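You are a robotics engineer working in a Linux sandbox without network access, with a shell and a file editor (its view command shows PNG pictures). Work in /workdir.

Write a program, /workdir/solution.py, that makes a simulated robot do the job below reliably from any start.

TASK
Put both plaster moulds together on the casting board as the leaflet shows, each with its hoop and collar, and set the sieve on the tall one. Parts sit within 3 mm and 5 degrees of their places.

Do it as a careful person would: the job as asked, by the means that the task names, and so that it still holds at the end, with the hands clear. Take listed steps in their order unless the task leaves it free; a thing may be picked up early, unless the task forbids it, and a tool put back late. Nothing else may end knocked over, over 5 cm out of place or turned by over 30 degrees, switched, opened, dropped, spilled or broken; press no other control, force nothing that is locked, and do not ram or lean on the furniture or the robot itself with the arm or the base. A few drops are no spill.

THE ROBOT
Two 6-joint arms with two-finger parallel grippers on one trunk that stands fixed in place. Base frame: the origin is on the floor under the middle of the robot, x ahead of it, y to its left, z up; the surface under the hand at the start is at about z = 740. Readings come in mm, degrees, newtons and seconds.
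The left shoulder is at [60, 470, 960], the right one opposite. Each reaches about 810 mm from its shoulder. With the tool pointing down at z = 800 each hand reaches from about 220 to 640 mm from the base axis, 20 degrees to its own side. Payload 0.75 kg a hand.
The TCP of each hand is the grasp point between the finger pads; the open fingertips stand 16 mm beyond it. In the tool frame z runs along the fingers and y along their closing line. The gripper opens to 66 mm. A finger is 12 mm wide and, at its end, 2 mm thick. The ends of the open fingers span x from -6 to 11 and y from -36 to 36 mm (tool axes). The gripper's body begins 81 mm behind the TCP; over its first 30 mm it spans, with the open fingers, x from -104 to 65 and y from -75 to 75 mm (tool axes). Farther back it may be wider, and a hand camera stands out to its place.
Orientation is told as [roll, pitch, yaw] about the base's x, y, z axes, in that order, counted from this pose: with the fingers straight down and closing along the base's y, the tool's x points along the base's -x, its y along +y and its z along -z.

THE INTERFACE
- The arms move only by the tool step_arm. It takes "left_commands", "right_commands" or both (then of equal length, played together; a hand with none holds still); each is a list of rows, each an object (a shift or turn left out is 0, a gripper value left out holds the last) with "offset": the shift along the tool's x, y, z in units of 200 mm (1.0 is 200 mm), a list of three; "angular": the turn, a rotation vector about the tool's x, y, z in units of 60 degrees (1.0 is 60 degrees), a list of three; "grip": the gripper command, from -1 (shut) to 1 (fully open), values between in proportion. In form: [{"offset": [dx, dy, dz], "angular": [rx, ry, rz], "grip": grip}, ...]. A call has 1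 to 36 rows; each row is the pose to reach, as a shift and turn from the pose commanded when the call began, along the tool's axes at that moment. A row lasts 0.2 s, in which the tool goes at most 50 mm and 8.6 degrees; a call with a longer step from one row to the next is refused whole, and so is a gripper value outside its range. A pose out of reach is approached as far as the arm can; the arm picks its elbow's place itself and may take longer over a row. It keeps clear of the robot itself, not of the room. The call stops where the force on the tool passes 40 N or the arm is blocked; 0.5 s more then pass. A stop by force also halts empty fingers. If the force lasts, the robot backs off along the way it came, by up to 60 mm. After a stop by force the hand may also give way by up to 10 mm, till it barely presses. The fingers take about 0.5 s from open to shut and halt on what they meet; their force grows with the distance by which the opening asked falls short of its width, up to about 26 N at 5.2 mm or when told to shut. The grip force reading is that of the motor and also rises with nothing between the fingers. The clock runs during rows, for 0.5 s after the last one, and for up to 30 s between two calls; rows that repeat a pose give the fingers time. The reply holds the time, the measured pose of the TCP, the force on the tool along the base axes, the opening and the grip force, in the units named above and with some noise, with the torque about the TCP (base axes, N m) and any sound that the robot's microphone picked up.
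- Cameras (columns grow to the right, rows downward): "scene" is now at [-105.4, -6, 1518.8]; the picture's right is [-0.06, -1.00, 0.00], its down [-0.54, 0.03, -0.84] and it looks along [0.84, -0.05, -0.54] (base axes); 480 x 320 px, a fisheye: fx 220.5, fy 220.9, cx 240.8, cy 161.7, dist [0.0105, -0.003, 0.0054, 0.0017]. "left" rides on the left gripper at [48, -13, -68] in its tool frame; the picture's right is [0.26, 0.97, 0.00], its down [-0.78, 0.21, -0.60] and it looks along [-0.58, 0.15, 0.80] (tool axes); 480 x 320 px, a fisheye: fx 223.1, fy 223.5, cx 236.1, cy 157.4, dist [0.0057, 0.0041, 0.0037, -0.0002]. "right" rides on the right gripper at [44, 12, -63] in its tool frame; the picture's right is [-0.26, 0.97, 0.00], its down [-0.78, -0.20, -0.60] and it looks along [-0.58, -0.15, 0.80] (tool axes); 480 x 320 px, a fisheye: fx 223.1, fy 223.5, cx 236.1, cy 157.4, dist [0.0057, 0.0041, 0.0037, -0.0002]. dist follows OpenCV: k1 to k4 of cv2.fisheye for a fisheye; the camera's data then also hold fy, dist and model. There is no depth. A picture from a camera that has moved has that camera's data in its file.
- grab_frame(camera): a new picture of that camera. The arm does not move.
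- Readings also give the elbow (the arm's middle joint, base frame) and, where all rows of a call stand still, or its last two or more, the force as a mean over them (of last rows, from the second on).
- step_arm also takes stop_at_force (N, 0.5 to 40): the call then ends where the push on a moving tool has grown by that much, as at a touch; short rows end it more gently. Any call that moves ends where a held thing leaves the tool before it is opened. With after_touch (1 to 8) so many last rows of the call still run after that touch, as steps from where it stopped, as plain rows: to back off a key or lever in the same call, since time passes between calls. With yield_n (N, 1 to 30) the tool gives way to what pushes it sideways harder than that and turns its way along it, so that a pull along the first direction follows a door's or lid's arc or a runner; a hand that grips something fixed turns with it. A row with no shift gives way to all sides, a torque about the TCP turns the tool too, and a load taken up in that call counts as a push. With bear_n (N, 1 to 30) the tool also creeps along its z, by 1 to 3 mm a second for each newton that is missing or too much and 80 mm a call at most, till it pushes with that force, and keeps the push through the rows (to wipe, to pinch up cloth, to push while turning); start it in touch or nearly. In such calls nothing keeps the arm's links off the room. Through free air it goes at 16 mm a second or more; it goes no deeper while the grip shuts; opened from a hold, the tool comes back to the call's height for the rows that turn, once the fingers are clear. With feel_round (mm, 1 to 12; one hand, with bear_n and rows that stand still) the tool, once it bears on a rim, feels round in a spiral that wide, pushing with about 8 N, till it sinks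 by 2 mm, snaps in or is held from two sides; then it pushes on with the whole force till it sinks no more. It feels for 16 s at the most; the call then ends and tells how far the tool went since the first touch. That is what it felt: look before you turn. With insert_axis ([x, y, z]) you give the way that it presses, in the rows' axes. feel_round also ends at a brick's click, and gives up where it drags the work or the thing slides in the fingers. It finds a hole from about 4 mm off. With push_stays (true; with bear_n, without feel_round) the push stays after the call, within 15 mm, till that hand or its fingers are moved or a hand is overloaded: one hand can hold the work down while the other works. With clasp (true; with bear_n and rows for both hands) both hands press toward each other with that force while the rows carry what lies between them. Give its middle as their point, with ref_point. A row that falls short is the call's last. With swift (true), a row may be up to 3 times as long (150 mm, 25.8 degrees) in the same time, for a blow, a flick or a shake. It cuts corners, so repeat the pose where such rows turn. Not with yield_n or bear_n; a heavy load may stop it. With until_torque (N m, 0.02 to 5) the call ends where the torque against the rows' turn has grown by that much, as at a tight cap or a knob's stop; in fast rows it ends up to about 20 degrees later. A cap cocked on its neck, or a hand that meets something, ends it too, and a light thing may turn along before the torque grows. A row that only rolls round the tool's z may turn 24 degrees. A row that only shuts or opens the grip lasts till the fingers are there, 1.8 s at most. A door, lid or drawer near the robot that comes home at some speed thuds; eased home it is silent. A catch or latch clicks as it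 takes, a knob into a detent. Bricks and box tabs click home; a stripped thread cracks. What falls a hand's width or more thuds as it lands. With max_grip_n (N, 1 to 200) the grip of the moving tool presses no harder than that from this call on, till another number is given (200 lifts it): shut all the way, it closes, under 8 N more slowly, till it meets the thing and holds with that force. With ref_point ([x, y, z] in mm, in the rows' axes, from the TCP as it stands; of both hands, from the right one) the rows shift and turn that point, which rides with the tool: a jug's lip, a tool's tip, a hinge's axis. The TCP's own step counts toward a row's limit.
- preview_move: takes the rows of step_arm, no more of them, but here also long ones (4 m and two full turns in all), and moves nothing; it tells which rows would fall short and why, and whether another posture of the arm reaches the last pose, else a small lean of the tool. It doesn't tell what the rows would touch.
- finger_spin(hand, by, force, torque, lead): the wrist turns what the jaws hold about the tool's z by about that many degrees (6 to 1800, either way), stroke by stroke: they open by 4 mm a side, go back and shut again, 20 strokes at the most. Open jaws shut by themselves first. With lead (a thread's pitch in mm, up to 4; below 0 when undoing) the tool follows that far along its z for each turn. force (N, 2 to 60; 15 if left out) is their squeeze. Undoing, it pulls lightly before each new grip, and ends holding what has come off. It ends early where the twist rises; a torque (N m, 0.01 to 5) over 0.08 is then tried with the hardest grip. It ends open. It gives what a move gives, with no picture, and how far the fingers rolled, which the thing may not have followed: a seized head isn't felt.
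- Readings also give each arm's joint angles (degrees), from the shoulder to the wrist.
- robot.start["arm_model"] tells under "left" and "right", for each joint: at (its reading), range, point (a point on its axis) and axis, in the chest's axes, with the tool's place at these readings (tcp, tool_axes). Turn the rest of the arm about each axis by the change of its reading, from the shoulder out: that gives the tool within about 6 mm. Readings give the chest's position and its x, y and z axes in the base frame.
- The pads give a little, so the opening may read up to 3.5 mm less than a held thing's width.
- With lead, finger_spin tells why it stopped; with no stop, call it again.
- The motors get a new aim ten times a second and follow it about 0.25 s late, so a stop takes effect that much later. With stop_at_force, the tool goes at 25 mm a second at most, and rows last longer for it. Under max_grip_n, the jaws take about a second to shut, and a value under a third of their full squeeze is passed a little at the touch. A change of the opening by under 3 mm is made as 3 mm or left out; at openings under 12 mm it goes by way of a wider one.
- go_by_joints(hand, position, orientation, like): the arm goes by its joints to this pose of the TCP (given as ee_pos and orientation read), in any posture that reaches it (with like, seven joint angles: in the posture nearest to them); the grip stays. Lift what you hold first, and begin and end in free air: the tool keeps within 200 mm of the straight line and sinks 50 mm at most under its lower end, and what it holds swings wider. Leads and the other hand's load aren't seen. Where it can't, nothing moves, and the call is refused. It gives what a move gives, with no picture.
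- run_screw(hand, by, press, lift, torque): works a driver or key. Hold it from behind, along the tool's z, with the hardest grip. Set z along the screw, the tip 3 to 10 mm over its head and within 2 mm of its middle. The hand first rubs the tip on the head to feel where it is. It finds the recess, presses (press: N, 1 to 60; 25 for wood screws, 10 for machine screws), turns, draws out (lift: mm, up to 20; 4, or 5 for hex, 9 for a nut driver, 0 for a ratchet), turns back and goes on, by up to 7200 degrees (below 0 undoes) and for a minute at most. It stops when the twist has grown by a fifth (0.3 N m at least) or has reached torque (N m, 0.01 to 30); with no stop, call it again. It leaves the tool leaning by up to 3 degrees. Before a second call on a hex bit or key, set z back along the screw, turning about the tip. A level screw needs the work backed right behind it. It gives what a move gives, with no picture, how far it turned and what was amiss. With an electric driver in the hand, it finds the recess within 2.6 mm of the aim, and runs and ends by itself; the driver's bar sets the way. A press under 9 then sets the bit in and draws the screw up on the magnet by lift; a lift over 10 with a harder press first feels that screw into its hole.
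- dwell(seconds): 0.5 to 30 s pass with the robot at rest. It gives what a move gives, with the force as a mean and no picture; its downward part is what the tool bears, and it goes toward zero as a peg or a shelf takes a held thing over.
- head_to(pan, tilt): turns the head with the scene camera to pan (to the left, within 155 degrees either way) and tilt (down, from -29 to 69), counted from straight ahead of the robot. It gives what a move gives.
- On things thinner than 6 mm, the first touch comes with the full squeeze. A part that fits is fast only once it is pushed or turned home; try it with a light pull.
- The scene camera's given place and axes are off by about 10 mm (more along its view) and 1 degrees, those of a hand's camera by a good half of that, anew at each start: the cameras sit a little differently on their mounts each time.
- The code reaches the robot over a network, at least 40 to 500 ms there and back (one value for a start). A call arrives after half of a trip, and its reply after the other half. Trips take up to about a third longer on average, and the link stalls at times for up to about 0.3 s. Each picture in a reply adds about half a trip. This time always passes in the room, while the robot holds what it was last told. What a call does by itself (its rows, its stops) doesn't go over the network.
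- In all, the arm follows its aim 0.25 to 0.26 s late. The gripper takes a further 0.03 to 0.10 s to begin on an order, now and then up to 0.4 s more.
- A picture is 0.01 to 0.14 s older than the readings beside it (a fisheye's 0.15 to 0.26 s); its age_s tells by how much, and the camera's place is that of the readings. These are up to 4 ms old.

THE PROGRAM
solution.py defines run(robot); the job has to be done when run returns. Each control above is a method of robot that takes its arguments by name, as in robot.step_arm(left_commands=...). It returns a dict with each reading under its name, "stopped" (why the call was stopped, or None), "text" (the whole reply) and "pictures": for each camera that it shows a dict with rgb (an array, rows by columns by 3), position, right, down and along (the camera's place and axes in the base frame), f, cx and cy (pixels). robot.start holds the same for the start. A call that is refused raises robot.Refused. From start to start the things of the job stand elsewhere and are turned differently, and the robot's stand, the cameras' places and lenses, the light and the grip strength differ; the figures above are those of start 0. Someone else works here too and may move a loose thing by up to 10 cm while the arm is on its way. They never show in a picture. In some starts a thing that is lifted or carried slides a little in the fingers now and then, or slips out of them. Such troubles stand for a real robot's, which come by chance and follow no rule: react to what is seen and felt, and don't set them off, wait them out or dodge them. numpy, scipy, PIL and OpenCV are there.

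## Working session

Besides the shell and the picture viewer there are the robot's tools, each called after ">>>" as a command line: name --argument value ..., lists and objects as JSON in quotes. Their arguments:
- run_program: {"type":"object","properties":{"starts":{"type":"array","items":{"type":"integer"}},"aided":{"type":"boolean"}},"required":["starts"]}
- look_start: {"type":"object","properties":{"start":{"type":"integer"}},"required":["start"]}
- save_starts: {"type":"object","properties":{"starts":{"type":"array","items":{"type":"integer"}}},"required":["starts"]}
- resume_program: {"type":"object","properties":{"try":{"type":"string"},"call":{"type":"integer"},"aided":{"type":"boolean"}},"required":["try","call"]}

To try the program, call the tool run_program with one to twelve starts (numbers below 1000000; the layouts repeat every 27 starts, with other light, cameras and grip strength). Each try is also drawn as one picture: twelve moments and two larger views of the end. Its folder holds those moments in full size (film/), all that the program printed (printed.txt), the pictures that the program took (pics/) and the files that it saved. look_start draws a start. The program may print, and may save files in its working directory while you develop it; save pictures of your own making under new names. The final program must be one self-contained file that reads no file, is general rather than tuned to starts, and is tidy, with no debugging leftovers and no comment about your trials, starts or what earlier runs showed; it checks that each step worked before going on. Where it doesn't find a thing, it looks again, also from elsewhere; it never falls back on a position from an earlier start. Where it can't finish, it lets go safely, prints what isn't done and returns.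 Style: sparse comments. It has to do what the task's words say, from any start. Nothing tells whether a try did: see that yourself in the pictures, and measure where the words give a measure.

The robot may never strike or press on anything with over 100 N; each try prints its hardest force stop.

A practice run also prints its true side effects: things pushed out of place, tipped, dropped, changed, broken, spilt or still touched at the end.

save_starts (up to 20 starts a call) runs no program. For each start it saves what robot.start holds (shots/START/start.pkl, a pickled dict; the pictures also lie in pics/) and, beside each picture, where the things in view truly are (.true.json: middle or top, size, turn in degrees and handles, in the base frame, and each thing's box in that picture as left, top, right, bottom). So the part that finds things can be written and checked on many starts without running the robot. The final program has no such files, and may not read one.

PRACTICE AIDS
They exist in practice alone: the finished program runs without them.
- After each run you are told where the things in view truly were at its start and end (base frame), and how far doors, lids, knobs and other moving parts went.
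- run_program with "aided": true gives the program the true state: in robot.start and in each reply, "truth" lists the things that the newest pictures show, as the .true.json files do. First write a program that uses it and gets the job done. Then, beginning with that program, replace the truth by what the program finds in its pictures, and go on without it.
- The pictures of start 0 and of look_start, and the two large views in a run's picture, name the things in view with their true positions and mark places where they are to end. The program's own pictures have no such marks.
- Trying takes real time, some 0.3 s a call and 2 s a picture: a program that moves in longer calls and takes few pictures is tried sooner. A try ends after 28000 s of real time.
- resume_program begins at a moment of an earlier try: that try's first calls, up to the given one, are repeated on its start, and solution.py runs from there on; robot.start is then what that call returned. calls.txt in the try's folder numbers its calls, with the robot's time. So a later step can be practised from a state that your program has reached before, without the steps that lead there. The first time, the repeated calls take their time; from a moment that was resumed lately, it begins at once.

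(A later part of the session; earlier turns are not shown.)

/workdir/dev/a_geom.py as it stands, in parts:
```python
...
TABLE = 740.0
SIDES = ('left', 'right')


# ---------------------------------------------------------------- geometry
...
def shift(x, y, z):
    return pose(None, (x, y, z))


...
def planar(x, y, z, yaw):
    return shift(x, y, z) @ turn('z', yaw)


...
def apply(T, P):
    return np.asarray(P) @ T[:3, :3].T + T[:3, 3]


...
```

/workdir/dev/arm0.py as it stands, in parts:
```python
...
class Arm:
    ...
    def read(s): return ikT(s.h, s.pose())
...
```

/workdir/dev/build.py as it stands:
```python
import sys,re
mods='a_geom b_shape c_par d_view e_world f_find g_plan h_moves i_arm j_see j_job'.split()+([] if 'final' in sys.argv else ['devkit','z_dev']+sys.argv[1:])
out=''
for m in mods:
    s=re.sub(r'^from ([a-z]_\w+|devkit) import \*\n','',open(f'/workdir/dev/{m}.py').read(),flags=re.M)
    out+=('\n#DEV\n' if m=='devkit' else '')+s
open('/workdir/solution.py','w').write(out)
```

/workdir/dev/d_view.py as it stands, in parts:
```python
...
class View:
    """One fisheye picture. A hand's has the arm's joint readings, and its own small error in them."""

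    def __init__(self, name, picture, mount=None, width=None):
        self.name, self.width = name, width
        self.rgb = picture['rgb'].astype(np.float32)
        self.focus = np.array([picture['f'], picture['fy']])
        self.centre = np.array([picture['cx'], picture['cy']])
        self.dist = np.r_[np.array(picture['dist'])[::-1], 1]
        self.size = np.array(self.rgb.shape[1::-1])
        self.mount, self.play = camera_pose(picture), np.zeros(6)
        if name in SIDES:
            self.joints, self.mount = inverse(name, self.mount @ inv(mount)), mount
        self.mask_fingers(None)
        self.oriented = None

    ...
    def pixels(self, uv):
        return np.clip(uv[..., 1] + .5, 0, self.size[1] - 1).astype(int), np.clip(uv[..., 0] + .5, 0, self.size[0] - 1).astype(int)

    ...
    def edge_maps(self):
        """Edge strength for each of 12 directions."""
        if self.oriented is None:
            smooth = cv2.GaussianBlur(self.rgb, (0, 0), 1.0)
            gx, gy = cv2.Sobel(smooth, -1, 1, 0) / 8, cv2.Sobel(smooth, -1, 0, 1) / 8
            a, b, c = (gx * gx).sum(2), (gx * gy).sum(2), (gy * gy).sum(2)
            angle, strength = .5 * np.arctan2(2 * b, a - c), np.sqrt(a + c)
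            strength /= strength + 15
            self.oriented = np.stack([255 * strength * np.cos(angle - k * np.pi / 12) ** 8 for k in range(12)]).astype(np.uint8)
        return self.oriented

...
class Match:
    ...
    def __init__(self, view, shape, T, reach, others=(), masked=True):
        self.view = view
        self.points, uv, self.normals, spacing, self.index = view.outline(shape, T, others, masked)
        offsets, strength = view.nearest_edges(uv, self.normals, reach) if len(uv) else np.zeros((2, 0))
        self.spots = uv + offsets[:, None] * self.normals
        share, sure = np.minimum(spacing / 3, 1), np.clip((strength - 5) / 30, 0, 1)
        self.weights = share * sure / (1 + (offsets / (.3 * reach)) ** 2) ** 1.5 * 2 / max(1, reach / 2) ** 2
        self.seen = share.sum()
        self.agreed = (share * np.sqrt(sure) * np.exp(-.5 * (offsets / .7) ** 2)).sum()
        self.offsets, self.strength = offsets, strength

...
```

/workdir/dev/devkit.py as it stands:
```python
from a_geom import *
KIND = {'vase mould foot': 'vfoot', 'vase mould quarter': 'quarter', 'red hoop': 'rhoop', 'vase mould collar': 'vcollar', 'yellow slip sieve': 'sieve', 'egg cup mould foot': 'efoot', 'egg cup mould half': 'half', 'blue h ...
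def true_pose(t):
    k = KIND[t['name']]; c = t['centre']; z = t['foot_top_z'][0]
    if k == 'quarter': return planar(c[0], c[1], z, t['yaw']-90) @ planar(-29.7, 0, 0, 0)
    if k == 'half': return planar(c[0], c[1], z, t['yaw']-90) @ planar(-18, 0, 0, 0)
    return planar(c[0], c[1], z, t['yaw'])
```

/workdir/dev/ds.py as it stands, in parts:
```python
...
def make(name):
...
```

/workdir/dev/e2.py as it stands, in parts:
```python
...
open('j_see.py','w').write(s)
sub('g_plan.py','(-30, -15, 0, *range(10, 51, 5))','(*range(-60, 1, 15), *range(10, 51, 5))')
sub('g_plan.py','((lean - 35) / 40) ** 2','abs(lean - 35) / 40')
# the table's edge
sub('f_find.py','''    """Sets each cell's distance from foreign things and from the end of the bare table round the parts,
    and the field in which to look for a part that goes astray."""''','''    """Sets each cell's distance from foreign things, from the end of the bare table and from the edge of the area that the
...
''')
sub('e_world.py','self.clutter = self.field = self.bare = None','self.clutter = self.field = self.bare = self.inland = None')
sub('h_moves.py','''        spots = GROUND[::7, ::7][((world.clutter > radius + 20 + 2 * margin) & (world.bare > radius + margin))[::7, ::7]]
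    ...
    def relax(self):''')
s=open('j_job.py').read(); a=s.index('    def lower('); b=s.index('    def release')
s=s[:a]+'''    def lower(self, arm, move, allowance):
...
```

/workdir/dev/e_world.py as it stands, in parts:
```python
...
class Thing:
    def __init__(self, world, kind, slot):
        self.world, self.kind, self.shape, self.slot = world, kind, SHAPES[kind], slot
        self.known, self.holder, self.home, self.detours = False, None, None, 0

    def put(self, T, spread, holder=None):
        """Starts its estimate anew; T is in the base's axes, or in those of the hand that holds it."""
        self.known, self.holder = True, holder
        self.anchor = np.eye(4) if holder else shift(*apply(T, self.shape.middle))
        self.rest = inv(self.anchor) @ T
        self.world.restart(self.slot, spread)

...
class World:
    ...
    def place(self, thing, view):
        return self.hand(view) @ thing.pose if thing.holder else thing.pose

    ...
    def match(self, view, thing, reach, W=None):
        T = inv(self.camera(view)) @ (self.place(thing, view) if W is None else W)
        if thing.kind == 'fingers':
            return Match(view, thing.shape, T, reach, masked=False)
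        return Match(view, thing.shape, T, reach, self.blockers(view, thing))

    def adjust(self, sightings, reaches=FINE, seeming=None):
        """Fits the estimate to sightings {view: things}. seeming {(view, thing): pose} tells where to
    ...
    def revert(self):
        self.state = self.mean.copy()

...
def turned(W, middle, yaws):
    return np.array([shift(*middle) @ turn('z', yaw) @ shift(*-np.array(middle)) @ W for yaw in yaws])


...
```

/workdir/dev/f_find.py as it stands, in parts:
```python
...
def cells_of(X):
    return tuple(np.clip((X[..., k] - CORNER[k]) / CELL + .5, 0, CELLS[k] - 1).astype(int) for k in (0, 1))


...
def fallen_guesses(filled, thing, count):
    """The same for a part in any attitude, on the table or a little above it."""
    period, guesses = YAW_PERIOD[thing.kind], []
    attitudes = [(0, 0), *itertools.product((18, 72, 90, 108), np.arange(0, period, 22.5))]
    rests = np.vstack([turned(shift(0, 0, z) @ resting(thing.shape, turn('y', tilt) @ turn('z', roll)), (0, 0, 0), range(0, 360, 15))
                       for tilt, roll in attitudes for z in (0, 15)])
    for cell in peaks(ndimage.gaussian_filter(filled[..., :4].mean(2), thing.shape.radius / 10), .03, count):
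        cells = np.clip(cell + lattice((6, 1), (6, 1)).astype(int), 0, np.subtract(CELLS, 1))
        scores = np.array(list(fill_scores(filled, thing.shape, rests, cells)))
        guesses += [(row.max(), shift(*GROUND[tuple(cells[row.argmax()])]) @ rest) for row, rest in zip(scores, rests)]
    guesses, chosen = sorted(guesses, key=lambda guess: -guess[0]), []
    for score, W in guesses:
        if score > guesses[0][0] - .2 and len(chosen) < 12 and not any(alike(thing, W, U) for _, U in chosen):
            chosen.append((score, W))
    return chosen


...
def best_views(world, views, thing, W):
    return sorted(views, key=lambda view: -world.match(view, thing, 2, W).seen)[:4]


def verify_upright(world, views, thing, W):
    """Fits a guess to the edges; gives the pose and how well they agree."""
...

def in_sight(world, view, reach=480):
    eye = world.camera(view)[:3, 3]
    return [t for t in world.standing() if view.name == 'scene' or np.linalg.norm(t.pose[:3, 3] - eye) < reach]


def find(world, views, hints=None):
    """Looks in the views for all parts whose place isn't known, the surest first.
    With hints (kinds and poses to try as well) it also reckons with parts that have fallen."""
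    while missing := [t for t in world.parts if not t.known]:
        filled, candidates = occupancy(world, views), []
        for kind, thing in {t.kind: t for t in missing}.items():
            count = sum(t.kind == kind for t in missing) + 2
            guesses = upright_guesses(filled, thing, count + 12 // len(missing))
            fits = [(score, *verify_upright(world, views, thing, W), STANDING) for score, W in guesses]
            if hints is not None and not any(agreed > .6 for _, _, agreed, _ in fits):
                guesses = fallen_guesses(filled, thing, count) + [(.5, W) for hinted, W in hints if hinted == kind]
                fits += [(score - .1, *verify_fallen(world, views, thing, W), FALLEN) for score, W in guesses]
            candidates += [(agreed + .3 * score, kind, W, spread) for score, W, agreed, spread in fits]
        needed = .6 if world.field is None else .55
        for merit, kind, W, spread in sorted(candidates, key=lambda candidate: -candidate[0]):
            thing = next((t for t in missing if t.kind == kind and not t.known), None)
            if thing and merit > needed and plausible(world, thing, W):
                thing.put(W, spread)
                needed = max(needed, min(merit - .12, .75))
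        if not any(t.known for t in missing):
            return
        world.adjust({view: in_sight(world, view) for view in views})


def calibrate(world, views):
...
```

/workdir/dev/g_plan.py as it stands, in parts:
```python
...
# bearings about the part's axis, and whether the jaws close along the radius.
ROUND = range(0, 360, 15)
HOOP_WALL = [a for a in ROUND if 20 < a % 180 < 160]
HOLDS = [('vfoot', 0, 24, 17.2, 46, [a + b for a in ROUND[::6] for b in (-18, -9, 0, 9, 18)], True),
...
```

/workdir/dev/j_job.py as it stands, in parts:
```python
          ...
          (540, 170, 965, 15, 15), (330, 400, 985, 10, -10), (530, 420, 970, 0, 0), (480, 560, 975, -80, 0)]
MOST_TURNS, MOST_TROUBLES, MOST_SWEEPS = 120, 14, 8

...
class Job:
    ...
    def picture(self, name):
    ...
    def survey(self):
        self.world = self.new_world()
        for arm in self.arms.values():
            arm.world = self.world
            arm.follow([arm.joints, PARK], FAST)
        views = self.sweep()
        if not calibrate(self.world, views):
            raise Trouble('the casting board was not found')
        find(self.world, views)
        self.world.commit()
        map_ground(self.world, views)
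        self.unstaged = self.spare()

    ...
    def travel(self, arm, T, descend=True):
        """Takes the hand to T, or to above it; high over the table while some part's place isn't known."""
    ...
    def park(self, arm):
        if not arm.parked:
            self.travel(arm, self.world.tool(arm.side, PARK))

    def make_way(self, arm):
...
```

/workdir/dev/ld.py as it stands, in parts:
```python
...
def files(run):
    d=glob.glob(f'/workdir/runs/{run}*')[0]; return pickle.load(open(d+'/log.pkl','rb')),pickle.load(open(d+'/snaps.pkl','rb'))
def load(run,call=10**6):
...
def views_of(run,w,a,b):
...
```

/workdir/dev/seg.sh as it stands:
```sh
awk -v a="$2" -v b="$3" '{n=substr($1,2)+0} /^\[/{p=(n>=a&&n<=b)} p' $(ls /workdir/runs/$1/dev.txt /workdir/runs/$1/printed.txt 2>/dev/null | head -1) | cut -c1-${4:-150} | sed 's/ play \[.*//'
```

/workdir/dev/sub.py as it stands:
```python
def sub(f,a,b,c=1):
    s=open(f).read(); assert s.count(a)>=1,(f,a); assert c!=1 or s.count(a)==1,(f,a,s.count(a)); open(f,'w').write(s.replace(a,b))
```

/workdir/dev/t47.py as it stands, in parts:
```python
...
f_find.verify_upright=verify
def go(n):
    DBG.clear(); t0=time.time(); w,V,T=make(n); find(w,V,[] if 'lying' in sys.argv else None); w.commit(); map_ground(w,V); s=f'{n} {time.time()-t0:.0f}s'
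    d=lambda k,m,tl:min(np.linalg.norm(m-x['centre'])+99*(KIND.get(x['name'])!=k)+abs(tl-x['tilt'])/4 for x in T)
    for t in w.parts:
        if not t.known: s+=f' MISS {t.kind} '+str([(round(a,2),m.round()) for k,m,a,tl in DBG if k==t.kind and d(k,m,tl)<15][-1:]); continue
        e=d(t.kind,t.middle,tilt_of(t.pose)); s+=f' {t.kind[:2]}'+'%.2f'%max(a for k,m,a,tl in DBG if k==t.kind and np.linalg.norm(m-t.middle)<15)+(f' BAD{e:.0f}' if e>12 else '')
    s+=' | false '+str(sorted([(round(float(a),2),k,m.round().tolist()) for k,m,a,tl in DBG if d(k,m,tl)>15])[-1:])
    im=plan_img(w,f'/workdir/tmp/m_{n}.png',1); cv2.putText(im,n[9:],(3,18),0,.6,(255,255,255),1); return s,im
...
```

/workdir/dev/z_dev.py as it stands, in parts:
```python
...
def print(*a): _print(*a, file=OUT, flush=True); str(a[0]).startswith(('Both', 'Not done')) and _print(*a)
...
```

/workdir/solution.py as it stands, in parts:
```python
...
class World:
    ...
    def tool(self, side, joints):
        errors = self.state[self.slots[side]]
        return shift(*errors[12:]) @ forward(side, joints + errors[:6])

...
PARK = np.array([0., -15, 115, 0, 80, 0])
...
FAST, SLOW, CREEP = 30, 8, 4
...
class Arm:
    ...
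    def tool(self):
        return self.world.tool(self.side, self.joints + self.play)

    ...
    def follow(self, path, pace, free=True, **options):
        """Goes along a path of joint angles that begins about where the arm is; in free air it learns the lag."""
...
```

View /workdir/tmp/a.png

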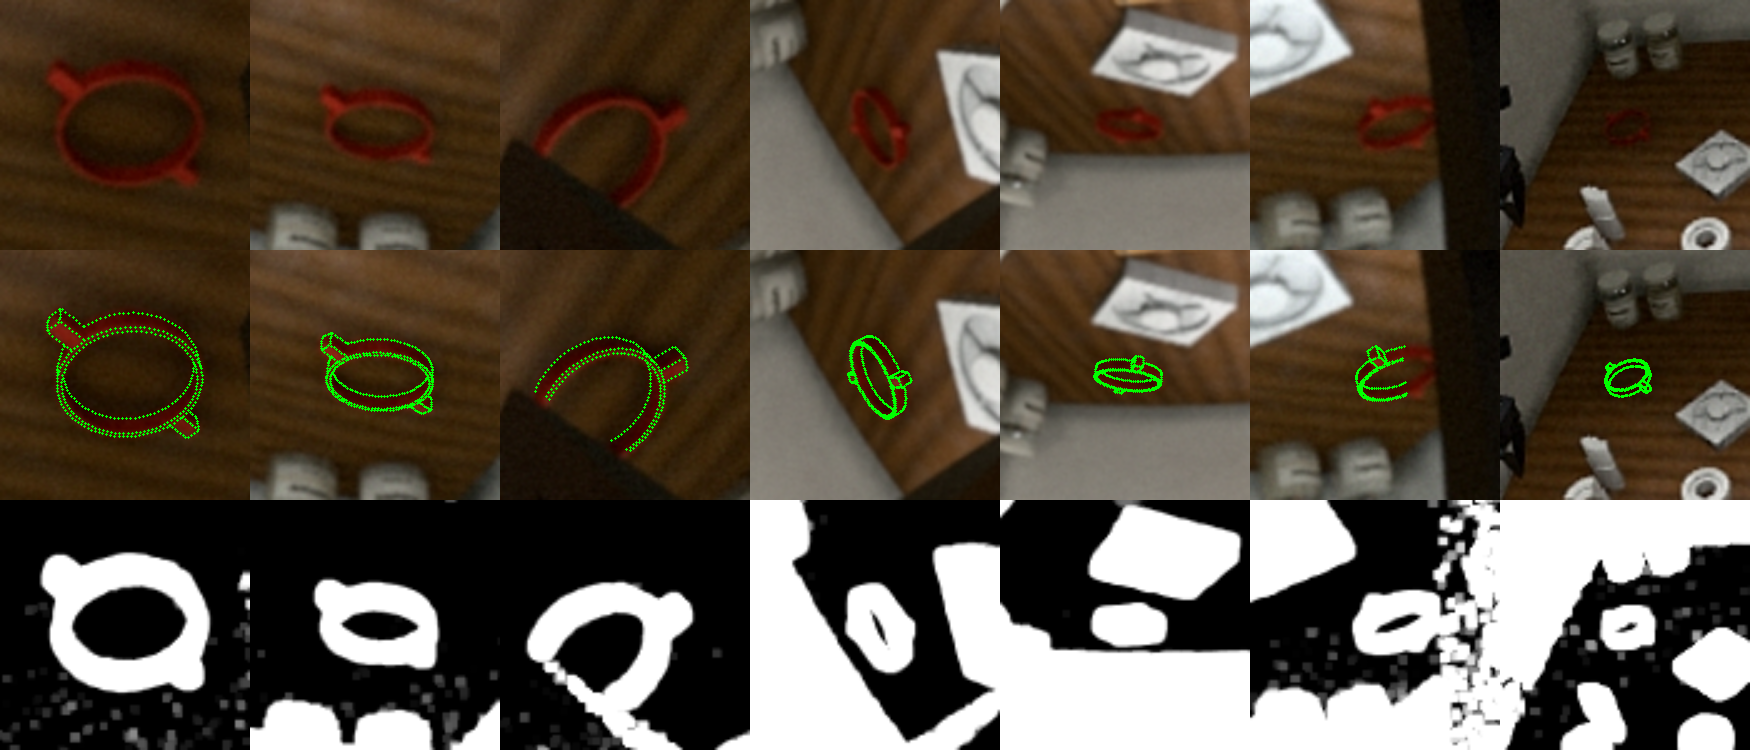

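View /workdir/tmp/b.png

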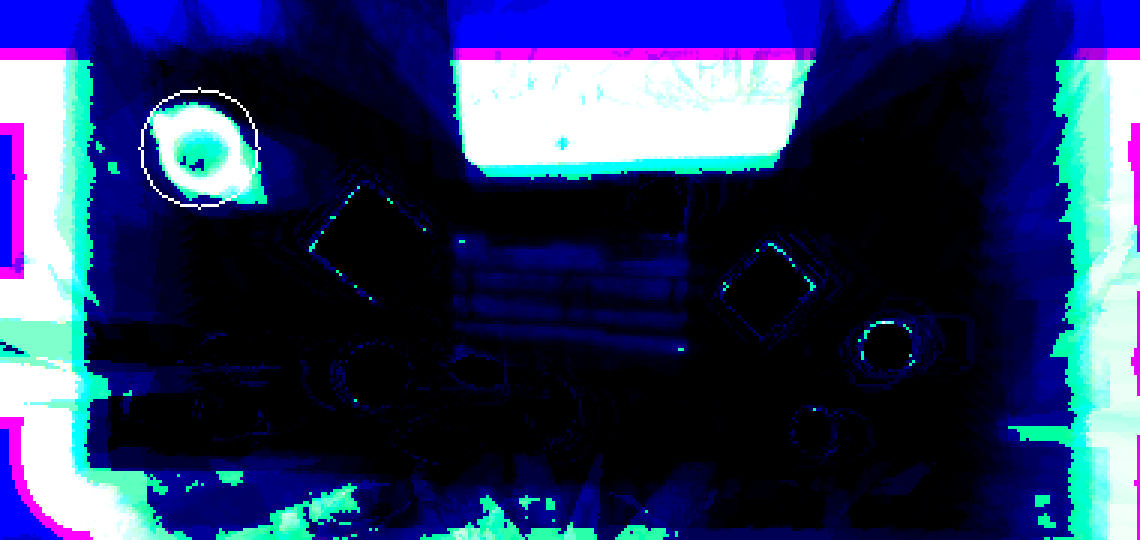

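```bash
cd /workdir/dev; export OMP_NUM_THREADS=1 OPENBLAS_NUM_THREADS=1; cat > t66.py <<'E'
from ld import *
def rep(w,V,t,W):
    o=''
    for v in best_views(w,V,t,W)[:3]:
        m=w.match(v,t,2,W); uv=m.spots; lum=np.linalg.norm(cv2.GaussianBlur(v.rgb,(0,0),4),axis=2)[v.pixels(uv)]
        o+=f' | {v.name[0]} lum {np.median(lum):3.0f} str {np.median(m.strength):3.0f} sure {np.sqrt(np.clip((m.strength-5)/30,0,1)).mean():.2f} pos {np.exp(-.5*(m.offsets/.7)**2).mean():.2f} a {m.agreed/m.seen:.2f}'
    return o
for run in sys.argv[1:]:
    w,places,s,k=load(run,61); V=views_of(run,w,0,k)[-17:]; w.adjust({v:in_sight(w,v) for v in V}); w.revert(); print(run, 'mean lum',[round(float(np.linalg.norm(v.rgb,axis=2)[v.clear].mean())) for v in V[::4]])
    for t in w.parts:
        if t.kind not in ('rhoop','bhoop','efoot','sieve'): continue
        W=t.pose if t.known else verify_upright(w,V,t,planar(718,493,740,58))[0]
        print('  %-6s'%t.kind,rep(w,V,t,W))
    t=next(t for t in w.parts if t.kind=='rhoop'); print('  bare  ',rep(w,V,t,planar(560,430,740,0)))
    files.cache_clear()
E
python3 t66.py 030_start227 030_start217 030_start218 030_start224 030_start229 030_start231
```

```text
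030_start227 mean lum [140, 214, 159, 189, 161]
  efoot   | r lum 208 str  41 sure 0.87 pos 0.72 a 0.66 | r lum 260 str  42 sure 0.82 pos 0.66 a 0.59 | r lum 263 str  47 sure 0.87 pos 0.72 a 0.62
  bhoop   | r lum  69 str  24 sure 0.76 pos 0.76 a 0.60 | r lum  67 str  23 sure 0.74 pos 0.72 a 0.54 | l lum  80 str  25 sure 0.80 pos 0.67 a 0.56
  rhoop   | l lum  64 str  13 sure 0.51 pos 0.67 a 0.34 | l lum  74 str  14 sure 0.55 pos 0.67 a 0.37 | l lum  64 str  17 sure 0.58 pos 0.70 a 0.42
  sieve   | r lum 177 str  63 sure 0.92 pos 0.82 a 0.78 | r lum 148 str  53 sure 0.95 pos 0.87 a 0.82 | r lum 159 str  64 sure 0.93 pos 0.88 a 0.82
  bare    | l lum 134 str   3 sure 0.04 pos 0.66 a 0.02 | l lum 138 str   4 sure 0.05 pos 0.67 a 0.03 | l lum 128 str   4 sure 0.07 pos 0.64 a 0.04
030_start217 mean lum [174, 151, 142, 162, 176]
  efoot   | r lum 306 str  36 sure 0.77 pos 0.67 a 0.58 | r lum 304 str  42 sure 0.83 pos 0.65 a 0.56 | r lum 242 str  43 sure 0.86 pos 0.65 a 0.57
  bhoop   | r lum 105 str  32 sure 0.91 pos 0.76 a 0.70 | r lum  91 str  28 sure 0.85 pos 0.72 a 0.62 | r lum 105 str  32 sure 0.91 pos 0.69 a 0.65
  rhoop   | l lum  95 str  30 sure 0.83 pos 0.86 a 0.72 | l lum  81 str  26 sure 0.76 pos 0.83 a 0.64 | l lum 106 str  29 sure 0.83 pos 0.81 a 0.66
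  sieve   | r lum 207 str  67 sure 0.93 pos 0.82 a 0.77 | r lum 169 str  61 sure 0.93 pos 0.84 a 0.79 | r lum 149 str  49 sure 0.91 pos 0.79 a 0.72
  bare    | l lum 107 str   4 sure 0.05 pos 0.66 a 0.03 | l lum 119 str   4 sure 0.06 pos 0.65 a 0.03 | l lum 111 str   4 sure 0.12 pos 0.65 a 0.06
030_start218 mean lum [203, 162, 150, 210, 189]
  efoot   | r lum 256 str  70 sure 0.95 pos 0.85 a 0.82 | r lum 303 str  66 sure 0.94 pos 0.86 a 0.82 | r lum 263 str  75 sure 0.97 pos 0.75 a 0.73
  bhoop   | r lum 131 str  64 sure 0.97 pos 0.91 a 0.90 | r lum 107 str  49 sure 0.97 pos 0.88 a 0.87 | r lum 109 str  69 sure 0.98 pos 0.87 a 0.86
  rhoop   | l lum  82 str  25 sure 0.76 pos 0.83 a 0.65 | l lum 102 str  30 sure 0.82 pos 0.78 a 0.66 | l lum  96 str  28 sure 0.80 pos 0.77 a 0.62
  sieve   | r lum 174 str  94 sure 0.96 pos 0.93 a 0.90 | r lum 163 str  84 sure 0.97 pos 0.93 a 0.91 | r lum 166 str  90 sure 0.96 pos 0.95 a 0.92
  bare    | l lum  90 str   4 sure 0.11 pos 0.66 a 0.06 | l lum 113 str   5 sure 0.17 pos 0.63 a 0.09 | l lum  99 str   5 sure 0.13 pos 0.65 a 0.08
030_start224 mean lum [169, 149, 139, 142, 137]
  efoot   | r lum 199 str  51 sure 0.93 pos 0.83 a 0.78 | r lum 223 str  55 sure 0.93 pos 0.89 a 0.83 | r lum 217 str  62 sure 0.90 pos 0.76 a 0.72
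  bhoop   | r lum 106 str  57 sure 0.97 pos 0.88 a 0.86 | r lum  94 str  43 sure 0.94 pos 0.89 a 0.86 | r lum  87 str  40 sure 0.95 pos 0.87 a 0.84
  rhoop   | l lum  80 str  19 sure 0.66 pos 0.83 a 0.57 | l lum 101 str  26 sure 0.80 pos 0.76 a 0.61 | r lum  85 str  29 sure 0.84 pos 0.88 a 0.74
  sieve   | r lum 146 str 102 sure 0.95 pos 0.87 a 0.84 | r lum 134 str  90 sure 0.95 pos 0.92 a 0.89 | r lum 124 str  73 sure 0.97 pos 0.94 a 0.91
  bare    | l lum 120 str   2 sure 0.05 pos 0.62 a 0.03 | l lum 115 str   4 sure 0.12 pos 0.47 a 0.06 | l lum 103 str   3 sure 0.08 pos 0.62 a 0.03
030_start229 mean lum [185, 198, 191, 210, 196]
  efoot   | r lum 306 str  50 sure 0.83 pos 0.74 a 0.71 | r lum 241 str  44 sure 0.87 pos 0.70 a 0.64 | r lum 296 str  62 sure 0.93 pos 0.71 a 0.67
  bhoop   | r lum  97 str  36 sure 0.91 pos 0.82 a 0.76 | r lum 118 str  41 sure 0.97 pos 0.77 a 0.75 | r lum 128 str  39 sure 0.95 pos 0.78 a 0.77
  rhoop   | l lum 110 str  33 sure 0.88 pos 0.86 a 0.76 | l lum 122 str  44 sure 0.91 pos 0.82 a 0.75 | r lum 125 str  30 sure 0.87 pos 0.73 a 0.63
  sieve   | r lum 220 str  88 sure 0.96 pos 0.79 a 0.77 | r lum 185 str  88 sure 0.96 pos 0.91 a 0.89 | r lum 180 str  65 sure 0.97 pos 0.88 a 0.85
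  bare    | l lum 141 str   4 sure 0.05 pos 0.65 a 0.02 | l lum 134 str   5 sure 0.10 pos 0.67 a 0.05 | l lum 168 str   4 sure 0.09 pos 0.65 a 0.05
030_start231 mean lum [165, 175, 147, 211, 198]
  efoot   | r lum 262 str  44 sure 0.88 pos 0.75 a 0.70 | r lum 311 str  58 sure 0.82 pos 0.77 a 0.69 | r lum 311 str  57 sure 0.88 pos 0.72 a 0.64
  bhoop   | r lum 149 str  45 sure 0.97 pos 0.82 a 0.83 | r lum 117 str  42 sure 0.96 pos 0.79 a 0.76 | l lum 114 str  69 sure 0.98 pos 0.84 a 0.83
  rhoop   | l lum  83 str  30 sure 0.83 pos 0.89 a 0.76 | l lum 109 str  34 sure 0.89 pos 0.85 a 0.75 | l lum 100 str  36 sure 0.90 pos 0.90 a 0.83
  sieve   | r lum 241 str  78 sure 0.98 pos 0.84 a 0.83 | r lum 202 str  75 sure 0.96 pos 0.87 a 0.86 | r lum 197 str  69 sure 0.98 pos 0.88 a 0.88
  bare    | l lum 111 str   4 sure 0.08 pos 0.70 a 0.05 | l lum 127 str   5 sure 0.14 pos 0.68 a 0.08 | l lum 115 str   6 sure 0.22 pos 0.65 a 0.14
```

```bash
cd /workdir/runs; for d in 02[6789]_start* 030_start*; do [ -f $d/dev.txt ] && python3 - $d <<'E'
import sys,re,numpy as np
d=sys.argv[1]; s=open(d+'/dev.txt').read(); o=d
for k in 'rh bh qu ha ef si'.split():
    a=[float(x) for x in re.findall(k+r':([\d.]+)',s)]; b=[float(x) for x in re.findall(k+r'\*:([\d.]+)',s)]
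    o+=f'  {k} {np.median(a) if a else 0:.2f}/{np.median(b) if b else 0:.2f}'
print(o)
E
done | sort -k3 | head -24
```

```text
026_start28  rh 0.00/0.00  bh 0.00/0.00  qu 0.00/0.00  ha 0.00/0.00  ef 0.00/0.00  si 0.00/0.00
030_start227  rh 0.00/0.00  bh 0.67/0.79  qu 0.64/0.62  ha 0.61/0.57  ef 0.70/0.58  si 0.70/0.00
027_start79  rh 0.61/0.70  bh 0.66/0.85  qu 0.62/0.61  ha 0.67/0.54  ef 0.71/0.72  si 0.85/0.69
030_start225  rh 0.65/0.69  bh 0.67/0.66  qu 0.62/0.67  ha 0.66/0.52  ef 0.70/0.58  si 0.73/0.59
029_start161  rh 0.66/0.70  bh 0.76/0.86  qu 0.65/0.66  ha 0.65/0.66  ef 0.74/0.56  si 0.82/0.80
030_start221  rh 0.66/0.84  bh 0.66/0.73  qu 0.70/0.75  ha 0.66/0.55  ef 0.82/0.61  si 0.84/0.71
030_start224  rh 0.66/0.84  bh 0.76/0.89  qu 0.67/0.71  ha 0.74/0.70  ef 0.79/0.59  si 0.86/0.69
027_start55  rh 0.68/0.66  bh 0.74/0.75  qu 0.68/0.74  ha 0.69/0.64  ef 0.77/0.66  si 0.79/0.63
028_start151  rh 0.69/0.79  bh 0.80/0.87  qu 0.73/0.78  ha 0.77/0.67  ef 0.79/0.69  si 0.80/0.67
028_start146  rh 0.69/0.82  bh 0.72/0.83  qu 0.63/0.69  ha 0.67/0.55  ef 0.77/0.68  si 0.84/0.75
030_start220  rh 0.69/0.83  bh 0.74/0.84  qu 0.70/0.72  ha 0.72/0.56  ef 0.80/0.67  si 0.86/0.69
030_start219  rh 0.69/0.84  bh 0.76/0.84  qu 0.74/0.71  ha 0.70/0.65  ef 0.78/0.71  si 0.90/0.77
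027_start71  rh 0.70/0.00  bh 0.78/0.61  qu 0.00/0.00  ha 0.00/0.00  ef 0.64/0.00  si 0.92/0.00
030_start217  rh 0.70/0.81  bh 0.72/0.74  qu 0.65/0.71  ha 0.65/0.56  ef 0.75/0.65  si 0.78/0.68
030_start218  rh 0.71/0.73  bh 0.74/0.88  qu 0.71/0.68  ha 0.73/0.64  ef 0.79/0.74  si 0.88/0.71
030_start226  rh 0.71/0.80  bh 0.73/0.81  qu 0.68/0.70  ha 0.66/0.61  ef 0.76/0.72  si 0.86/0.76
029_start147  rh 0.72/0.82  bh 0.81/0.82  qu 0.74/0.75  ha 0.76/0.65  ef 0.80/0.59  si 0.80/0.68
027_start58  rh 0.73/0.77  bh 0.80/0.90  qu 0.61/0.75  ha 0.71/0.68  ef 0.81/0.71  si 0.86/0.81
029_start157  rh 0.73/0.81  bh 0.77/0.73  qu 0.68/0.70  ha 0.70/0.75  ef 0.80/0.59  si 0.91/0.78
028_start138  rh 0.73/0.82  bh 0.81/0.88  qu 0.65/0.68  ha 0.72/0.65  ef 0.80/0.74  si 0.93/0.80
029_start159  rh 0.73/0.84  bh 0.81/0.87  qu 0.71/0.75  ha 0.77/0.70  ef 0.81/0.72  si 0.84/0.70
027_start67  rh 0.73/0.89  bh 0.80/0.87  qu 0.75/0.76  ha 0.79/0.68  ef 0.83/0.71  si 0.86/0.77
028_start145  rh 0.74/0.81  bh 0.82/0.82  qu 0.73/0.76  ha 0.79/0.79  ef 0.83/0.61  si 0.93/0.83
030_start222  rh 0.74/0.81  bh 0.82/0.87  qu 0.70/0.69  ha 0.77/0.76  ef 0.80/0.70  si 0.90/0.79
```

```bash
cd /workdir/dev; export OMP_NUM_THREADS=1 OPENBLAS_NUM_THREADS=1; cp d_view.py f_find.py e_world.py j_job.py ../keep/ 
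python3 - <<'E'
from sub import sub
sub('d_view.py', """        self.focus = np.array([picture['f'], picture['fy']])
""", """        self.contrast = np.clip(.16 * np.linalg.norm(cv2.GaussianBlur(self.rgb, (0, 0), 4), axis=2), 9, 30)
        self.focus = np.array([picture['f'], picture['fy']])
""")
sub('d_view.py', '''    """One fisheye picture. A hand's has the arm's joint readings, and its own small error in them."""
''', '''    """One fisheye picture, with the contrast that a clear edge has in each place.
    A hand's has the arm's joint readings, and its own small error in them."""
''')
sub('d_view.py', "strength /= strength + 15", "strength /= strength + self.contrast / 2")
sub('d_view.py', "np.clip((strength - 5) / 30, 0, 1)", "np.clip((strength - 5) / view.contrast[view.pixels(uv)], 0, 1)")
sub('e_world.py', "        self.known, self.holder, self.home, self.detours = False, None, None, 0\n", "        self.known, self.holder, self.home, self.detours, self.misses = False, None, None, 0, 0\n")
sub('e_world.py', "        self.known, self.holder = True, holder\n", "        self.known, self.holder, self.misses = True, holder, 0\n")
sub('f_find.py', '''def in_sight(world, view, reach=480):''', '''def leniency(world, thing, W):
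    """The longer a part has been missing, the fainter it may look, provided that it stands apart from the scenery."""
    ring = turned(shift(thing.shape.radius + 40, 0, 0), (0, 0, 0), ROUND)[:, :3, 3] + apply(W, thing.shape.middle)
    return .05 * min(thing.misses, 3) if thing.misses and (world.clutter[cells_of(ring)] > 0).mean() > .9 else 0


def in_sight(world, view, reach=480):''')
sub('f_find.py', "            candidates += [(agreed + .3 * score, kind, W, spread) for score, W, agreed, spread in fits]\n",
 "            candidates += [(agreed + .3 * score + leniency(world, thing, W), kind, W, spread) for score, W, agreed, spread in fits]\n")
sub('f_find.py', """        if not any(t.known for t in missing):
            return
""", """        if not any(t.known for t in missing):
            for thing in missing:
                thing.misses += 1
            return
""")
sub('g_plan.py', "ROUND = range(0, 360, 15)\n", "")
sub('a_geom.py', "SIDES = ('left', 'right')\n", "SIDES = ('left', 'right')\nROUND = range(0, 360, 15)\n")
sub('f_find.py', "(0, 0, 0), range(0, 360, 15))", "(0, 0, 0), ROUND)")
sub('j_job.py', "120, 14, 8", "120, 16, 12")
E
grep -n "HOOP_WALL =" -B4 g_plan.py; python3 t65.py 030_start227 61 | head -8
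(time python3 t47.py 030_start227 030_start217 030_start218 030_start224 030_start225 030_start221 029_start152 029_start153 029_start154 029_start161 027_start79 028_start151 025_start19 023_start37) 2>&1 | cut -c1-260
```

```text
15-                for x in np.linspace(*(np.interp(-z, -FINGER[:, 0], FINGER[:, k]) for k in (1, 2)), 7)])
16-
17-# Kind, radius and height of the point between the pads, lowest height of the fingertips, greatest width of the jaws,
18-# bearings about the part's axis, and whether the jaws close along the radius.
19:HOOP_WALL = [a for a in ROUND if 20 < a % 180 < 160]
61 ['rhoop']
up 0.51 [720.  496.  747.6] 45 -> [718.1 490.  747.5] 58 0.55
up 0.38 [456.  696.  747.6] 0 -> [444.  722.4 747.6] 41 0.21
up 0.35 [544.  752.  747.6] 75 -> [549.8 723.4 747.5] 147 0.2
up 0.35 [704.  724.  747.6] 165 -> [679.5 735.1 747.6] -179 0.18
up 0.35 [288.  692.  747.6] 0 -> [316.6 662.2 747.6] 7 0.15
up 0.35 [460.  756.  747.6] 0 -> [444.8 723.6 747.5] 42 0.21
up 0.35 [208.  656.  747.6] 165 -> [178.1 644.3 747.5] -107 0.14
multiprocessing.pool.RemoteTraceback: 
"""
Traceback (most recent call last):
  File "/workdir/dev/t47.py", line 12, in go
    e=d(t.kind,t.middle,tilt_of(t.pose)); s+=f' {t.kind[:2]}'+'%.2f'%max(a for k,m,a,tl in DBG if k==t.kind and np.linalg.norm(m-t.middle)<15)+(f' BAD{e:.0f}' if e>12 else '')
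  File "/workdir/dev/t47.py", line 9, in <lambda>
    d=lambda k,m,tl:min(np.linalg.norm(m-x['centre'])+99*(KIND.get(x['name'])!=k)+abs(tl-x['tilt'])/4 for x in T)
                    ~~~^^^^^^^^^^^^^^^^^^^^^^^^^^^^^^^^^^^^^^^^^^^^^^^^^^^^^^^^^^^^^^^^^^^^^^^^^^^^^^^^^^^^^^^^^^
ValueError: min() iterable argument is empty
"""

The above exception was the direct cause of the following exception:

Traceback (most recent call last):
  File "/workdir/dev/t47.py", line 18, in <module>
    for s,im in Pool(2).imap(go,[a for a in sys.argv[1:] if '_' in a] or SETS): print(s,flush=True); ims.append(im)
                ~~~~~~~~~~~~^^^^^^^^^^^^^^^^^^^^^^^^^^^^^^^^^^^^^^^^^^^^^^^^^^
ValueError: min() iterable argument is empty

real	0m37.083s
user	1m10.840s
sys	0m2.161s
```

```bash
cd /workdir/dev; export OMP_NUM_THREADS=1 OPENBLAS_NUM_THREADS=1
python3 - <<'E'
from sub import sub
sub('t47.py', "w,V,T=make(n); find(", "w,V,T=make(n); T=T or pseudo(n); find(")
sub('t47.py', "def go(n):", """def pseudo(n):
    w=load(n,61)[0]; N={v:k for k,v in KIND.items()}; files.cache_clear()
    return [dict(name=N[t.kind],centre=t.middle if t.known else np.array([718,493,748]),tilt=0) for t in w.parts]
def go(n):""")
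E
(time python3 t47.py 030_start227 030_start217 030_start218 030_start224 030_start225 030_start221 029_start152 029_start153 029_start154 029_start161 027_start79 028_start151 025_start19 023_start37) 2>&1 | cut -c1-260
```

```text
030_start227 32s vf0.56 ef0.60 ha0.59 ha0.58 qu0.65 qu0.58 qu0.58 qu0.62 bh0.71 rh0.57 ec0.55 vc0.59 si0.73 | false [(0.38, 'ecollar', [456.0, -425.0, 752.0])]
030_start217 32s vf0.69 ef0.58 ha0.58 ha0.60 qu0.72 qu0.68 qu0.64 qu0.62 bh0.69 rh0.73 ec0.57 vc0.71 si0.63 | false [(0.4, 'efoot', [600.0, 318.0, 756.0])]
030_start218 24s vf0.67 ef0.72 ha0.68 ha0.63 qu0.75 qu0.70 qu0.65 qu0.64 bh0.80 rh0.68 ec0.66 vc0.61 si0.87 | false [(0.4, 'vfoot', [828.0, -786.0, 756.0])]
030_start224 23s vf0.71 ef0.76 ha0.79 ha0.75 qu0.77 qu0.74 qu0.62 qu0.61 bh0.81 rh0.71 ec0.71 vc0.67 si0.87 | false [(0.41, 'ecollar', [522.0, -195.0, 752.0])]
030_start225 32s vf0.67 ef0.53 ha0.62 ha0.63 qu0.66 qu0.64 qu0.59 qu0.57 bh0.58 rh0.65 ec0.50 vc0.64 si0.59 | false [(0.38, 'efoot', [571.0, 255.0, 756.0])]
030_start221 34s vf0.77 ef0.64 ha0.62 ha0.60 qu0.71 qu0.69 qu0.65 qu0.66 bh0.62 rh0.74 ec0.52 vc0.77 si0.66 | false [(0.43, 'half', [861.0, 102.0, 770.0])]
029_start152 33s vf0.62 ef0.59 ha0.64 ha0.56 qu0.65 qu0.61 qu0.58 qu0.55 bh0.69 rh0.68 ec0.57 vc0.61 si0.72 | false [(0.45, 'half', [859.0, -113.0, 770.0])]
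029_start153 42s vf0.65 ef0.51 ha0.75 ha0.63 qu0.72 qu0.66 qu0.62 qu0.65 bh0.60 rh0.58 ec0.50 vc0.64 si0.76 | false [(0.42, 'quarter', [874.0, 628.0, 793.0])]
029_start154 49s vf0.62 ef0.60 ha0.68 ha0.67 qu0.57 qu0.58 qu0.64 qu0.54 bh0.82 rh0.78 ec0.62 vc0.54 si0.81 | false [(0.46, 'quarter', [865.0, 506.0, 793.0])]
029_start161 42s vf0.54 ef0.60 ha0.66 ha0.57 qu0.66 qu0.62 qu0.56 qu0.58 bh0.73 rh0.68 ec0.53 vc0.57 si0.81 | false [(0.35, 'bhoop', [768.0, -299.0, 748.0])]
027_start79 55s vf0.49 ef0.56 ha0.62 ha0.60 qu0.61 qu0.58 qu0.60 qu0.58 bh0.47 rh0.54 ec0.52 vc0.55 si0.67 | false [(0.47, 'ecollar', [399.0, -116.0, 752.0])]
028_start151 36s vf0.66 ef0.62 ha0.78 ha0.68 qu0.80 qu0.64 qu0.64 qu0.61 bh0.70 rh0.68 ec0.63 vc0.73 si0.70 | false [(0.52, 'quarter', [864.0, 620.0, 793.0])]
025_start19 39s vf0.62 ef0.66 ha0.69 ha0.65 qu0.62 qu0.58 qu0.55 qu0.53 bh0.77 rh0.72 ec0.60 vc0.61 si0.78 | false [(0.38, 'sieve', [811.0, -778.0, 757.0])]
023_start37 37s vf0.72 ef0.53 ha0.55 ha0.53 qu0.71 qu0.68 qu0.57 qu0.59 bh0.58 rh0.77 ec0.59 vc0.68 si0.64 | false [(0.41, 'quarter', [878.0, 575.0, 793.0])]

real	4m21.919s
user	8m15.064s
sys	0m11.210s
```

```bash
cd /workdir/dev; bash seg.sh 030_start231 453 533 170
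```

```text
[453 902s] look73 bo:0.94 vf:0.73 ef:0.88 ha:0.81 ha:0.81 qu:0.78 qu:0.81 qu:0.77 qu:0.72 vc:0.83
[453 902s]   PUT quarter ok error [-0.  0.  0.  0.  0.  0.] est [526.6 101.1 824.9] truth None
[453 902s] PICK bhoop right at [ 648.5 -359.   748.1] lean 15 w 11.4 cost 3.1 to [527.5 -80.7 802.5] real 880
[459 921s] look74 bh:0.81 si:0.87
[464 931s] look75 bh:0.75 si:0.92
[464 931s]   settle [-1.1 -0.1 -0.8 -0.2  0.4  0.2] -> [-1.1 -0.1 -0.8 -0.2  0.4  0.2] 0
[465 934s]   settle [-0.3  0.1 -1.5 -0.   0.1 -0.5] -> [-0.3  0.1 -1.5 -0.   0.1 -0.5] 0
[469 941s] look76 bh*:0.81 si:0.87
[469 941s]      moved bhoop [-0.3 -0.2  0.3  0.3  0.  -0.2]
[469 941s]   width 10.9 inhand-nominal [-4.   0.1  0.6 -0.2 -0.6  0.7]
[474 958s] look77 bh*:0.85 bo:0.97 ef:0.82 ha:0.59 ha:0.65 ec:0.69
[474 958s]      moved bhoop [ 0.   0.1 -0.1  0.3  0.1  0. ]
[478 966s] look78 bh*:0.86 bo:0.95 ef:0.71 ha:0.63 ha:0.72 ec:0.76
[478 966s]      moved bhoop [ 0.   0.1 -0.1  0.3  0.2 -0. ]
[480 970s]   settle [ 0.6  0.3  0.   0.  -0.1 -0.2] -> [ 0.6  0.3  0.   0.  -0.1 -0.2] 0
[482 972s] look79 bh*:0.86 bo:0.94 ef:0.75 ha:0.61 ha:0.75 ec:0.77
[482 972s]      moved bhoop [ 0.  -0.  -0.   0.1  0.1 -0.1]
[484 975s]   settle [ 1.  -0.  -0.5 -0.  -0.2 -0.1] -> [-0.1 -0.  -0.4  0.1  0.4 -0.2] 2
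[488 979s] look80 bh*:0.82 bo:0.96 ef:0.72 ha:0.54 ha:0.65 ec:0.81
[488 979s]      moved bhoop [ 0.   0.3  0.2  0.3 -0.3  0.1]
[492 986s] look81 bh*:0.93 bo:0.85 ef:0.58 ha:0.22 ha:0.41 ec:0.78
[492 986s]      moved bhoop [ -2.4   0.2  13.4   0.6 -16.4   0.3]
[492 986s]   SEAT False [  0.7   0.3 -14.1 -17.4   0.4  -1.3] J [ 31.9  58.2  52.9  14.9  59.  116.8] aim [0. 0.]
[495 992s] look82 bh*:0.85 bo:0.93 ef:0.65 ha:0.29 ha:0.31 ec:0.77
[495 992s]      moved bhoop [ 0.  -0.   0.2  0.1  0.7 -0.1]
the bhoop has pushed another part aside
[497 995s] look83 bh*:0.85 bo:0.91 ef:0.68 ha:0.33 ha:0.39 ec:0.75
[497 995s]      moved bhoop [ 0.1 -0.   0.  -0.   0.3 -0. ]
[501 1015s] look84 bh*:0.80 bo:0.69 ef:0.80
[501 1015s]      moved bhoop [ 0.  -0.1  0.1 -0.6  0.2  0. ]
[504 1020s] look85 bh*:0.84 bo:0.68 ef:0.80
[504 1020s]      moved bhoop [ 0.   0.   0.1 -0.3  0.1  0.1]
[511 1029s]   settle [-1.3 -1.6 -1.9 -0.4  0.4  0. ] -> [ 0.7  0.3  0.5  0.  -0.4 -0.1] 5
[513 1031s] look86 bh*:0.83 bo:0.69
[513 1031s]      moved bhoop [-0.   0.   0.1 -0.2  0.   0. ]
[513 1031s]   settle [ 0.4  0.1  0.6  0.1 -0.5 -0.2] -> [ 0.4  0.1  0.6  0.1 -0.5 -0.2] 0
[517 1037s] look87 bh*:0.75 bo:0.73
[517 1037s]      moved bhoop [-0.   0.  -0.1  0.  -0.1  0. ]
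[517 1037s]   SEAT True [-0.5 -0.7 -0.3 -0.2 -0.2 -0.1] J [ 34.2  49.6  81.8  -1.2  48.4 -82.6] aim [0. 0.]
[525 1052s] look88 bo:0.82 ef:0.80 bh:0.77 ec:0.69
[525 1052s]   PUT bhoop table error [ 1.4  1.3 -0.  -0.1  0.7 -0.3] est [ 465.8 -256.6  747.6] truth None
[529 1060s] look89 bo:0.86 vf:0.78 ef:0.80 ha:0.67 ha:0.69 qu:0.50 qu:0.80 qu:0.53 qu:0.70 ec:0.80
[533 1071s] look90 bo:0.79 vf:0.86 ef:0.80 ha:0.82 ha:0.60 qu:0.84 qu:0.83 qu:0.67 qu:0.80 bh:0.83
[533 1071s] INSPECT [('half', 0.0), ('half', 0.0)]
[533 1071s] PICK bhoop right at [ 465.8 -256.8  748.2] lean 30 w 11.4 cost 4.8 to [527.3 -79.9 802.5] real 1015
```

```bash
cd /workdir/dev; for r in 025 027 028 029 030; do python3 summ.py $r 2>/dev/null| awk '/^==/{n=$2;next} /left the tool|slipped/{print n; print}' | sed -e 's/step_arm stopped in row [0-9]* ([a-z]* hand): the held thing left the tool; the comman[d]* */SLIP /g' -e 's/<<the [a-z]* arm was stopped[^>]*>>//g' | grep -oE "^0[0-9]+_start[0-9]+|\|[^|]*(SLIP|slipped)[^|]*\|[^|]*" | cut -c1-260; done
```

```text
025_start19
025_start26
|622:bhR15 SLIP  SEARCH[(bhoop,(([690.,-499.,746.]),1))] |695:bhR20_ 
025_start28
|253:haR25 SLIP  SEARCH[(half,(([461.,-402.,771.]),0))] |329:haR0_ 
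025_start34
|61:quL30c SLIP  SEARCH[(quarter,(([858.,577.,795.]),8))] |135:vfL10 
028_start145
|393:bhR5 SLIP  SEARCH[(bhoop,(([532.,-449.,748.]),0))] |468:bhR15 
029_start147
|104:vfL5 <<the vfoot has slipped out of the fingers>> SLIP  SEARCH[(vfoot,(([543.,344.,756.]),0))] |178:vfL5 
|385:quL5 <<the quarter has slipped out of the fingers>> SLIP  SEARCH[(quarter,(([346.,283.,793.]),0))] |461:quL5 
029_start157
|509:bhR0 SLIP  SEARCH[(bhoop,(([597.,-510.,748.]),0))] |585:bhR5? Ibh0.63 
029_start68
|370:quL25 SLIP  SEARCH[(quarter,(([454.,466.,793.]),0))] |443:quL25 SLIP  SEARCH[(quarter,(([465.,182.,793.]),0))] 
030_start229
|393:quL10 SLIP  SEARCH[(quarter,(([476.,410.,757.]),91))] |467:quL60c_ 
|513:quL15 SLIP  Iqu0.0,qu0.0,qu0.0 SEARCH[(quarter,(([546.,246.,756.]),80))] |599:quL50c LOSTquarter <<the quarter is not where it was>> SEARCH[(quarter,(([548.,250.,757.]),90))] 
```

```bash
cd /workdir/dev; export OMP_NUM_THREADS=1; grep -h -B3 -A3 "left the tool" ../runs/030_start229/dev.txt | cut -c1-420 | head -40
```

```text
[407 781s] look65 qu*:0.79 play [-0.01  0.02  0.02  0.01  0.01  0.01]
[407 781s]      moved quarter [-0.4 -0.1  0.3  0.3  0.8  1.1]
[407 781s]   width 27.2 inhand-nominal [-0.4 -0.2 -0.9 -0.4 -0.4 -1.5]
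[408 784s] TEXT step_arm stopped in row 8 (left hand): the held thing left the tool; the commanded pose is now the measured one ["left joints allow a turn about the tool's z of: [160.0, -180.0]", 'stopped in row 8 (left hand): the held thing left the tool; the commanded pose is now the measured one']
the left arm was stopped (stopped in row 8 (left hand): the held thing left the tool; the commanded pose is now the measured one)
[467 931s] SEARCH [('quarter', (array([476., 410., 757.]), 91))]
[467 931s] PICK quarter left at [475.7 410.2 757.3] lean 60 w 61.9 cost 4.6 to [557.4 256.7 740. ] real 951
[471 963s] look66 qu:0.80 rh:0.85 vc:0.80 play [ 0.03  0.03 -0.06  0.03 -0.05  0.07]
--
[531 1062s] look76 qu*:0.80 bo:0.94 vf:0.72 rh:0.81 vc:0.86 play [-0.    0.03  0.03 -0.    0.02 -0.  ]
[531 1062s]      moved quarter [ 0.7  0.1  0.7 -0.5  1.4 -1.7]
[531 1062s]   width 26.5 inhand-nominal [ 2.5  1.6  1.6  2.2 -0.1  1. ]
[532 1067s] TEXT step_arm stopped in row 17 (left hand): the held thing left the tool; the commanded pose is now the measured one ["left joints allow a turn about the tool's z of: [200.0, -140.0]", 'stopped in row 17 (left hand): the held thing left the tool; the commanded pose is now the measured one']
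the left arm was stopped (stopped in row 17 (left hand): the held thing left the tool; the commanded pose is now the measured one)
[537 1077s] look77 bo:0.92 vf:0.88 ef:0.87 ha:0.83 ha:0.82 qu:0.59 qu:0.59 qu:0.69 vc:0.89 play [-0.02  0.02 -0.02  0.02 -0.05  0.01]
[541 1085s] look78 bo:0.86 vf:0.78 ef:0.91 ha:0.85 ha:0.78 qu:0.69 qu:0.79 qu:0.65 play [-0.03 -0.01  0.03 -0.01 -0.   -0.01]
[541 1085s] INSPECT [('quarter', 0.0), ('quarter', 0.0), ('quarter', 0.0)]
```

```bash
cd /workdir/dev; export OMP_NUM_THREADS=1
python3 - <<'E'
from sub import sub
sub('j_job.py', """        if not arm.parked:
            self.travel(arm, self.world.tool(arm.side, PARK))
""", """        if self.world.clutter is None:
            arm.follow([arm.joints, PARK], FAST)
        elif not arm.parked:
            self.travel(arm, self.world.tool(arm.side, PARK))
""")
sub('j_job.py', """            arm.world = self.world
            arm.follow([arm.joints, PARK], FAST)
""", """            arm.world = self.world
            self.park(arm)
""")
E
python3 build.py final
cat > unused.py <<'E'
import ast,re,collections
src=open('/workdir/solution.py').read(); T=ast.parse(src)
loads=collections.Counter(n.id for n in ast.walk(T) if isinstance(n,ast.Name) and isinstance(n.ctx,ast.Load))+collections.Counter(n.attr for n in ast.walk(T) if isinstance(n,ast.Attribute) and isinstance(n.ctx,ast.Load))
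for n in ast.walk(T):
    if isinstance(n,(ast.FunctionDef,ast.ClassDef)) and not loads[n.name] and not n.name.startswith('__'): print('def',n.name)
    if isinstance(n,ast.Attribute) and isinstance(n.ctx,ast.Store) and not loads[n.attr]: print('attr',n.attr,n.lineno)
    if isinstance(n,ast.Name) and isinstance(n.ctx,ast.Store) and not loads[n.id] and n.id!='_': print('name',n.id,n.lineno)
    if isinstance(n,ast.FunctionDef):
        used={m.id for m in ast.walk(n) if isinstance(m,ast.Name) and isinstance(m.ctx,ast.Load)}
        for a in {a.arg for a in n.args.args}|{m.id for m in ast.walk(n) if isinstance(m,ast.Name) and isinstance(m.ctx,ast.Store)}:
            if a not in used and a not in('_','self'): print('local',n.name,a)
    if isinstance(n,(ast.Import,ast.ImportFrom)):
        for a in n.names:
            if not loads[a.asname or a.name]: print('import',a.name)
print('long',[(i+1,len(l)) for i,l in enumerate(src.split('\n')) if len(l)>140])
E
python3 unused.py; grep -n "\.offsets\|\.strength\|\.index\b" ../solution.py; grep -n "open(\|import os\|truth\|pickle" ../solution.py
```

```text
def run
long [(442, 148), (745, 141), (900, 146), (921, 153), (1301, 147), (1543, 142), (1561, 147), (1766, 142)]
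384:        self.points, uv, self.normals, spacing, self.index = view.outline(shape, T, others, masked)
391:        self.offsets, self.strength = offsets, strength
1261:    later = [(SHAPES[p.kind], p.goals(world)[0]) for p in places[:places.index(place)] if not p.thing]
```

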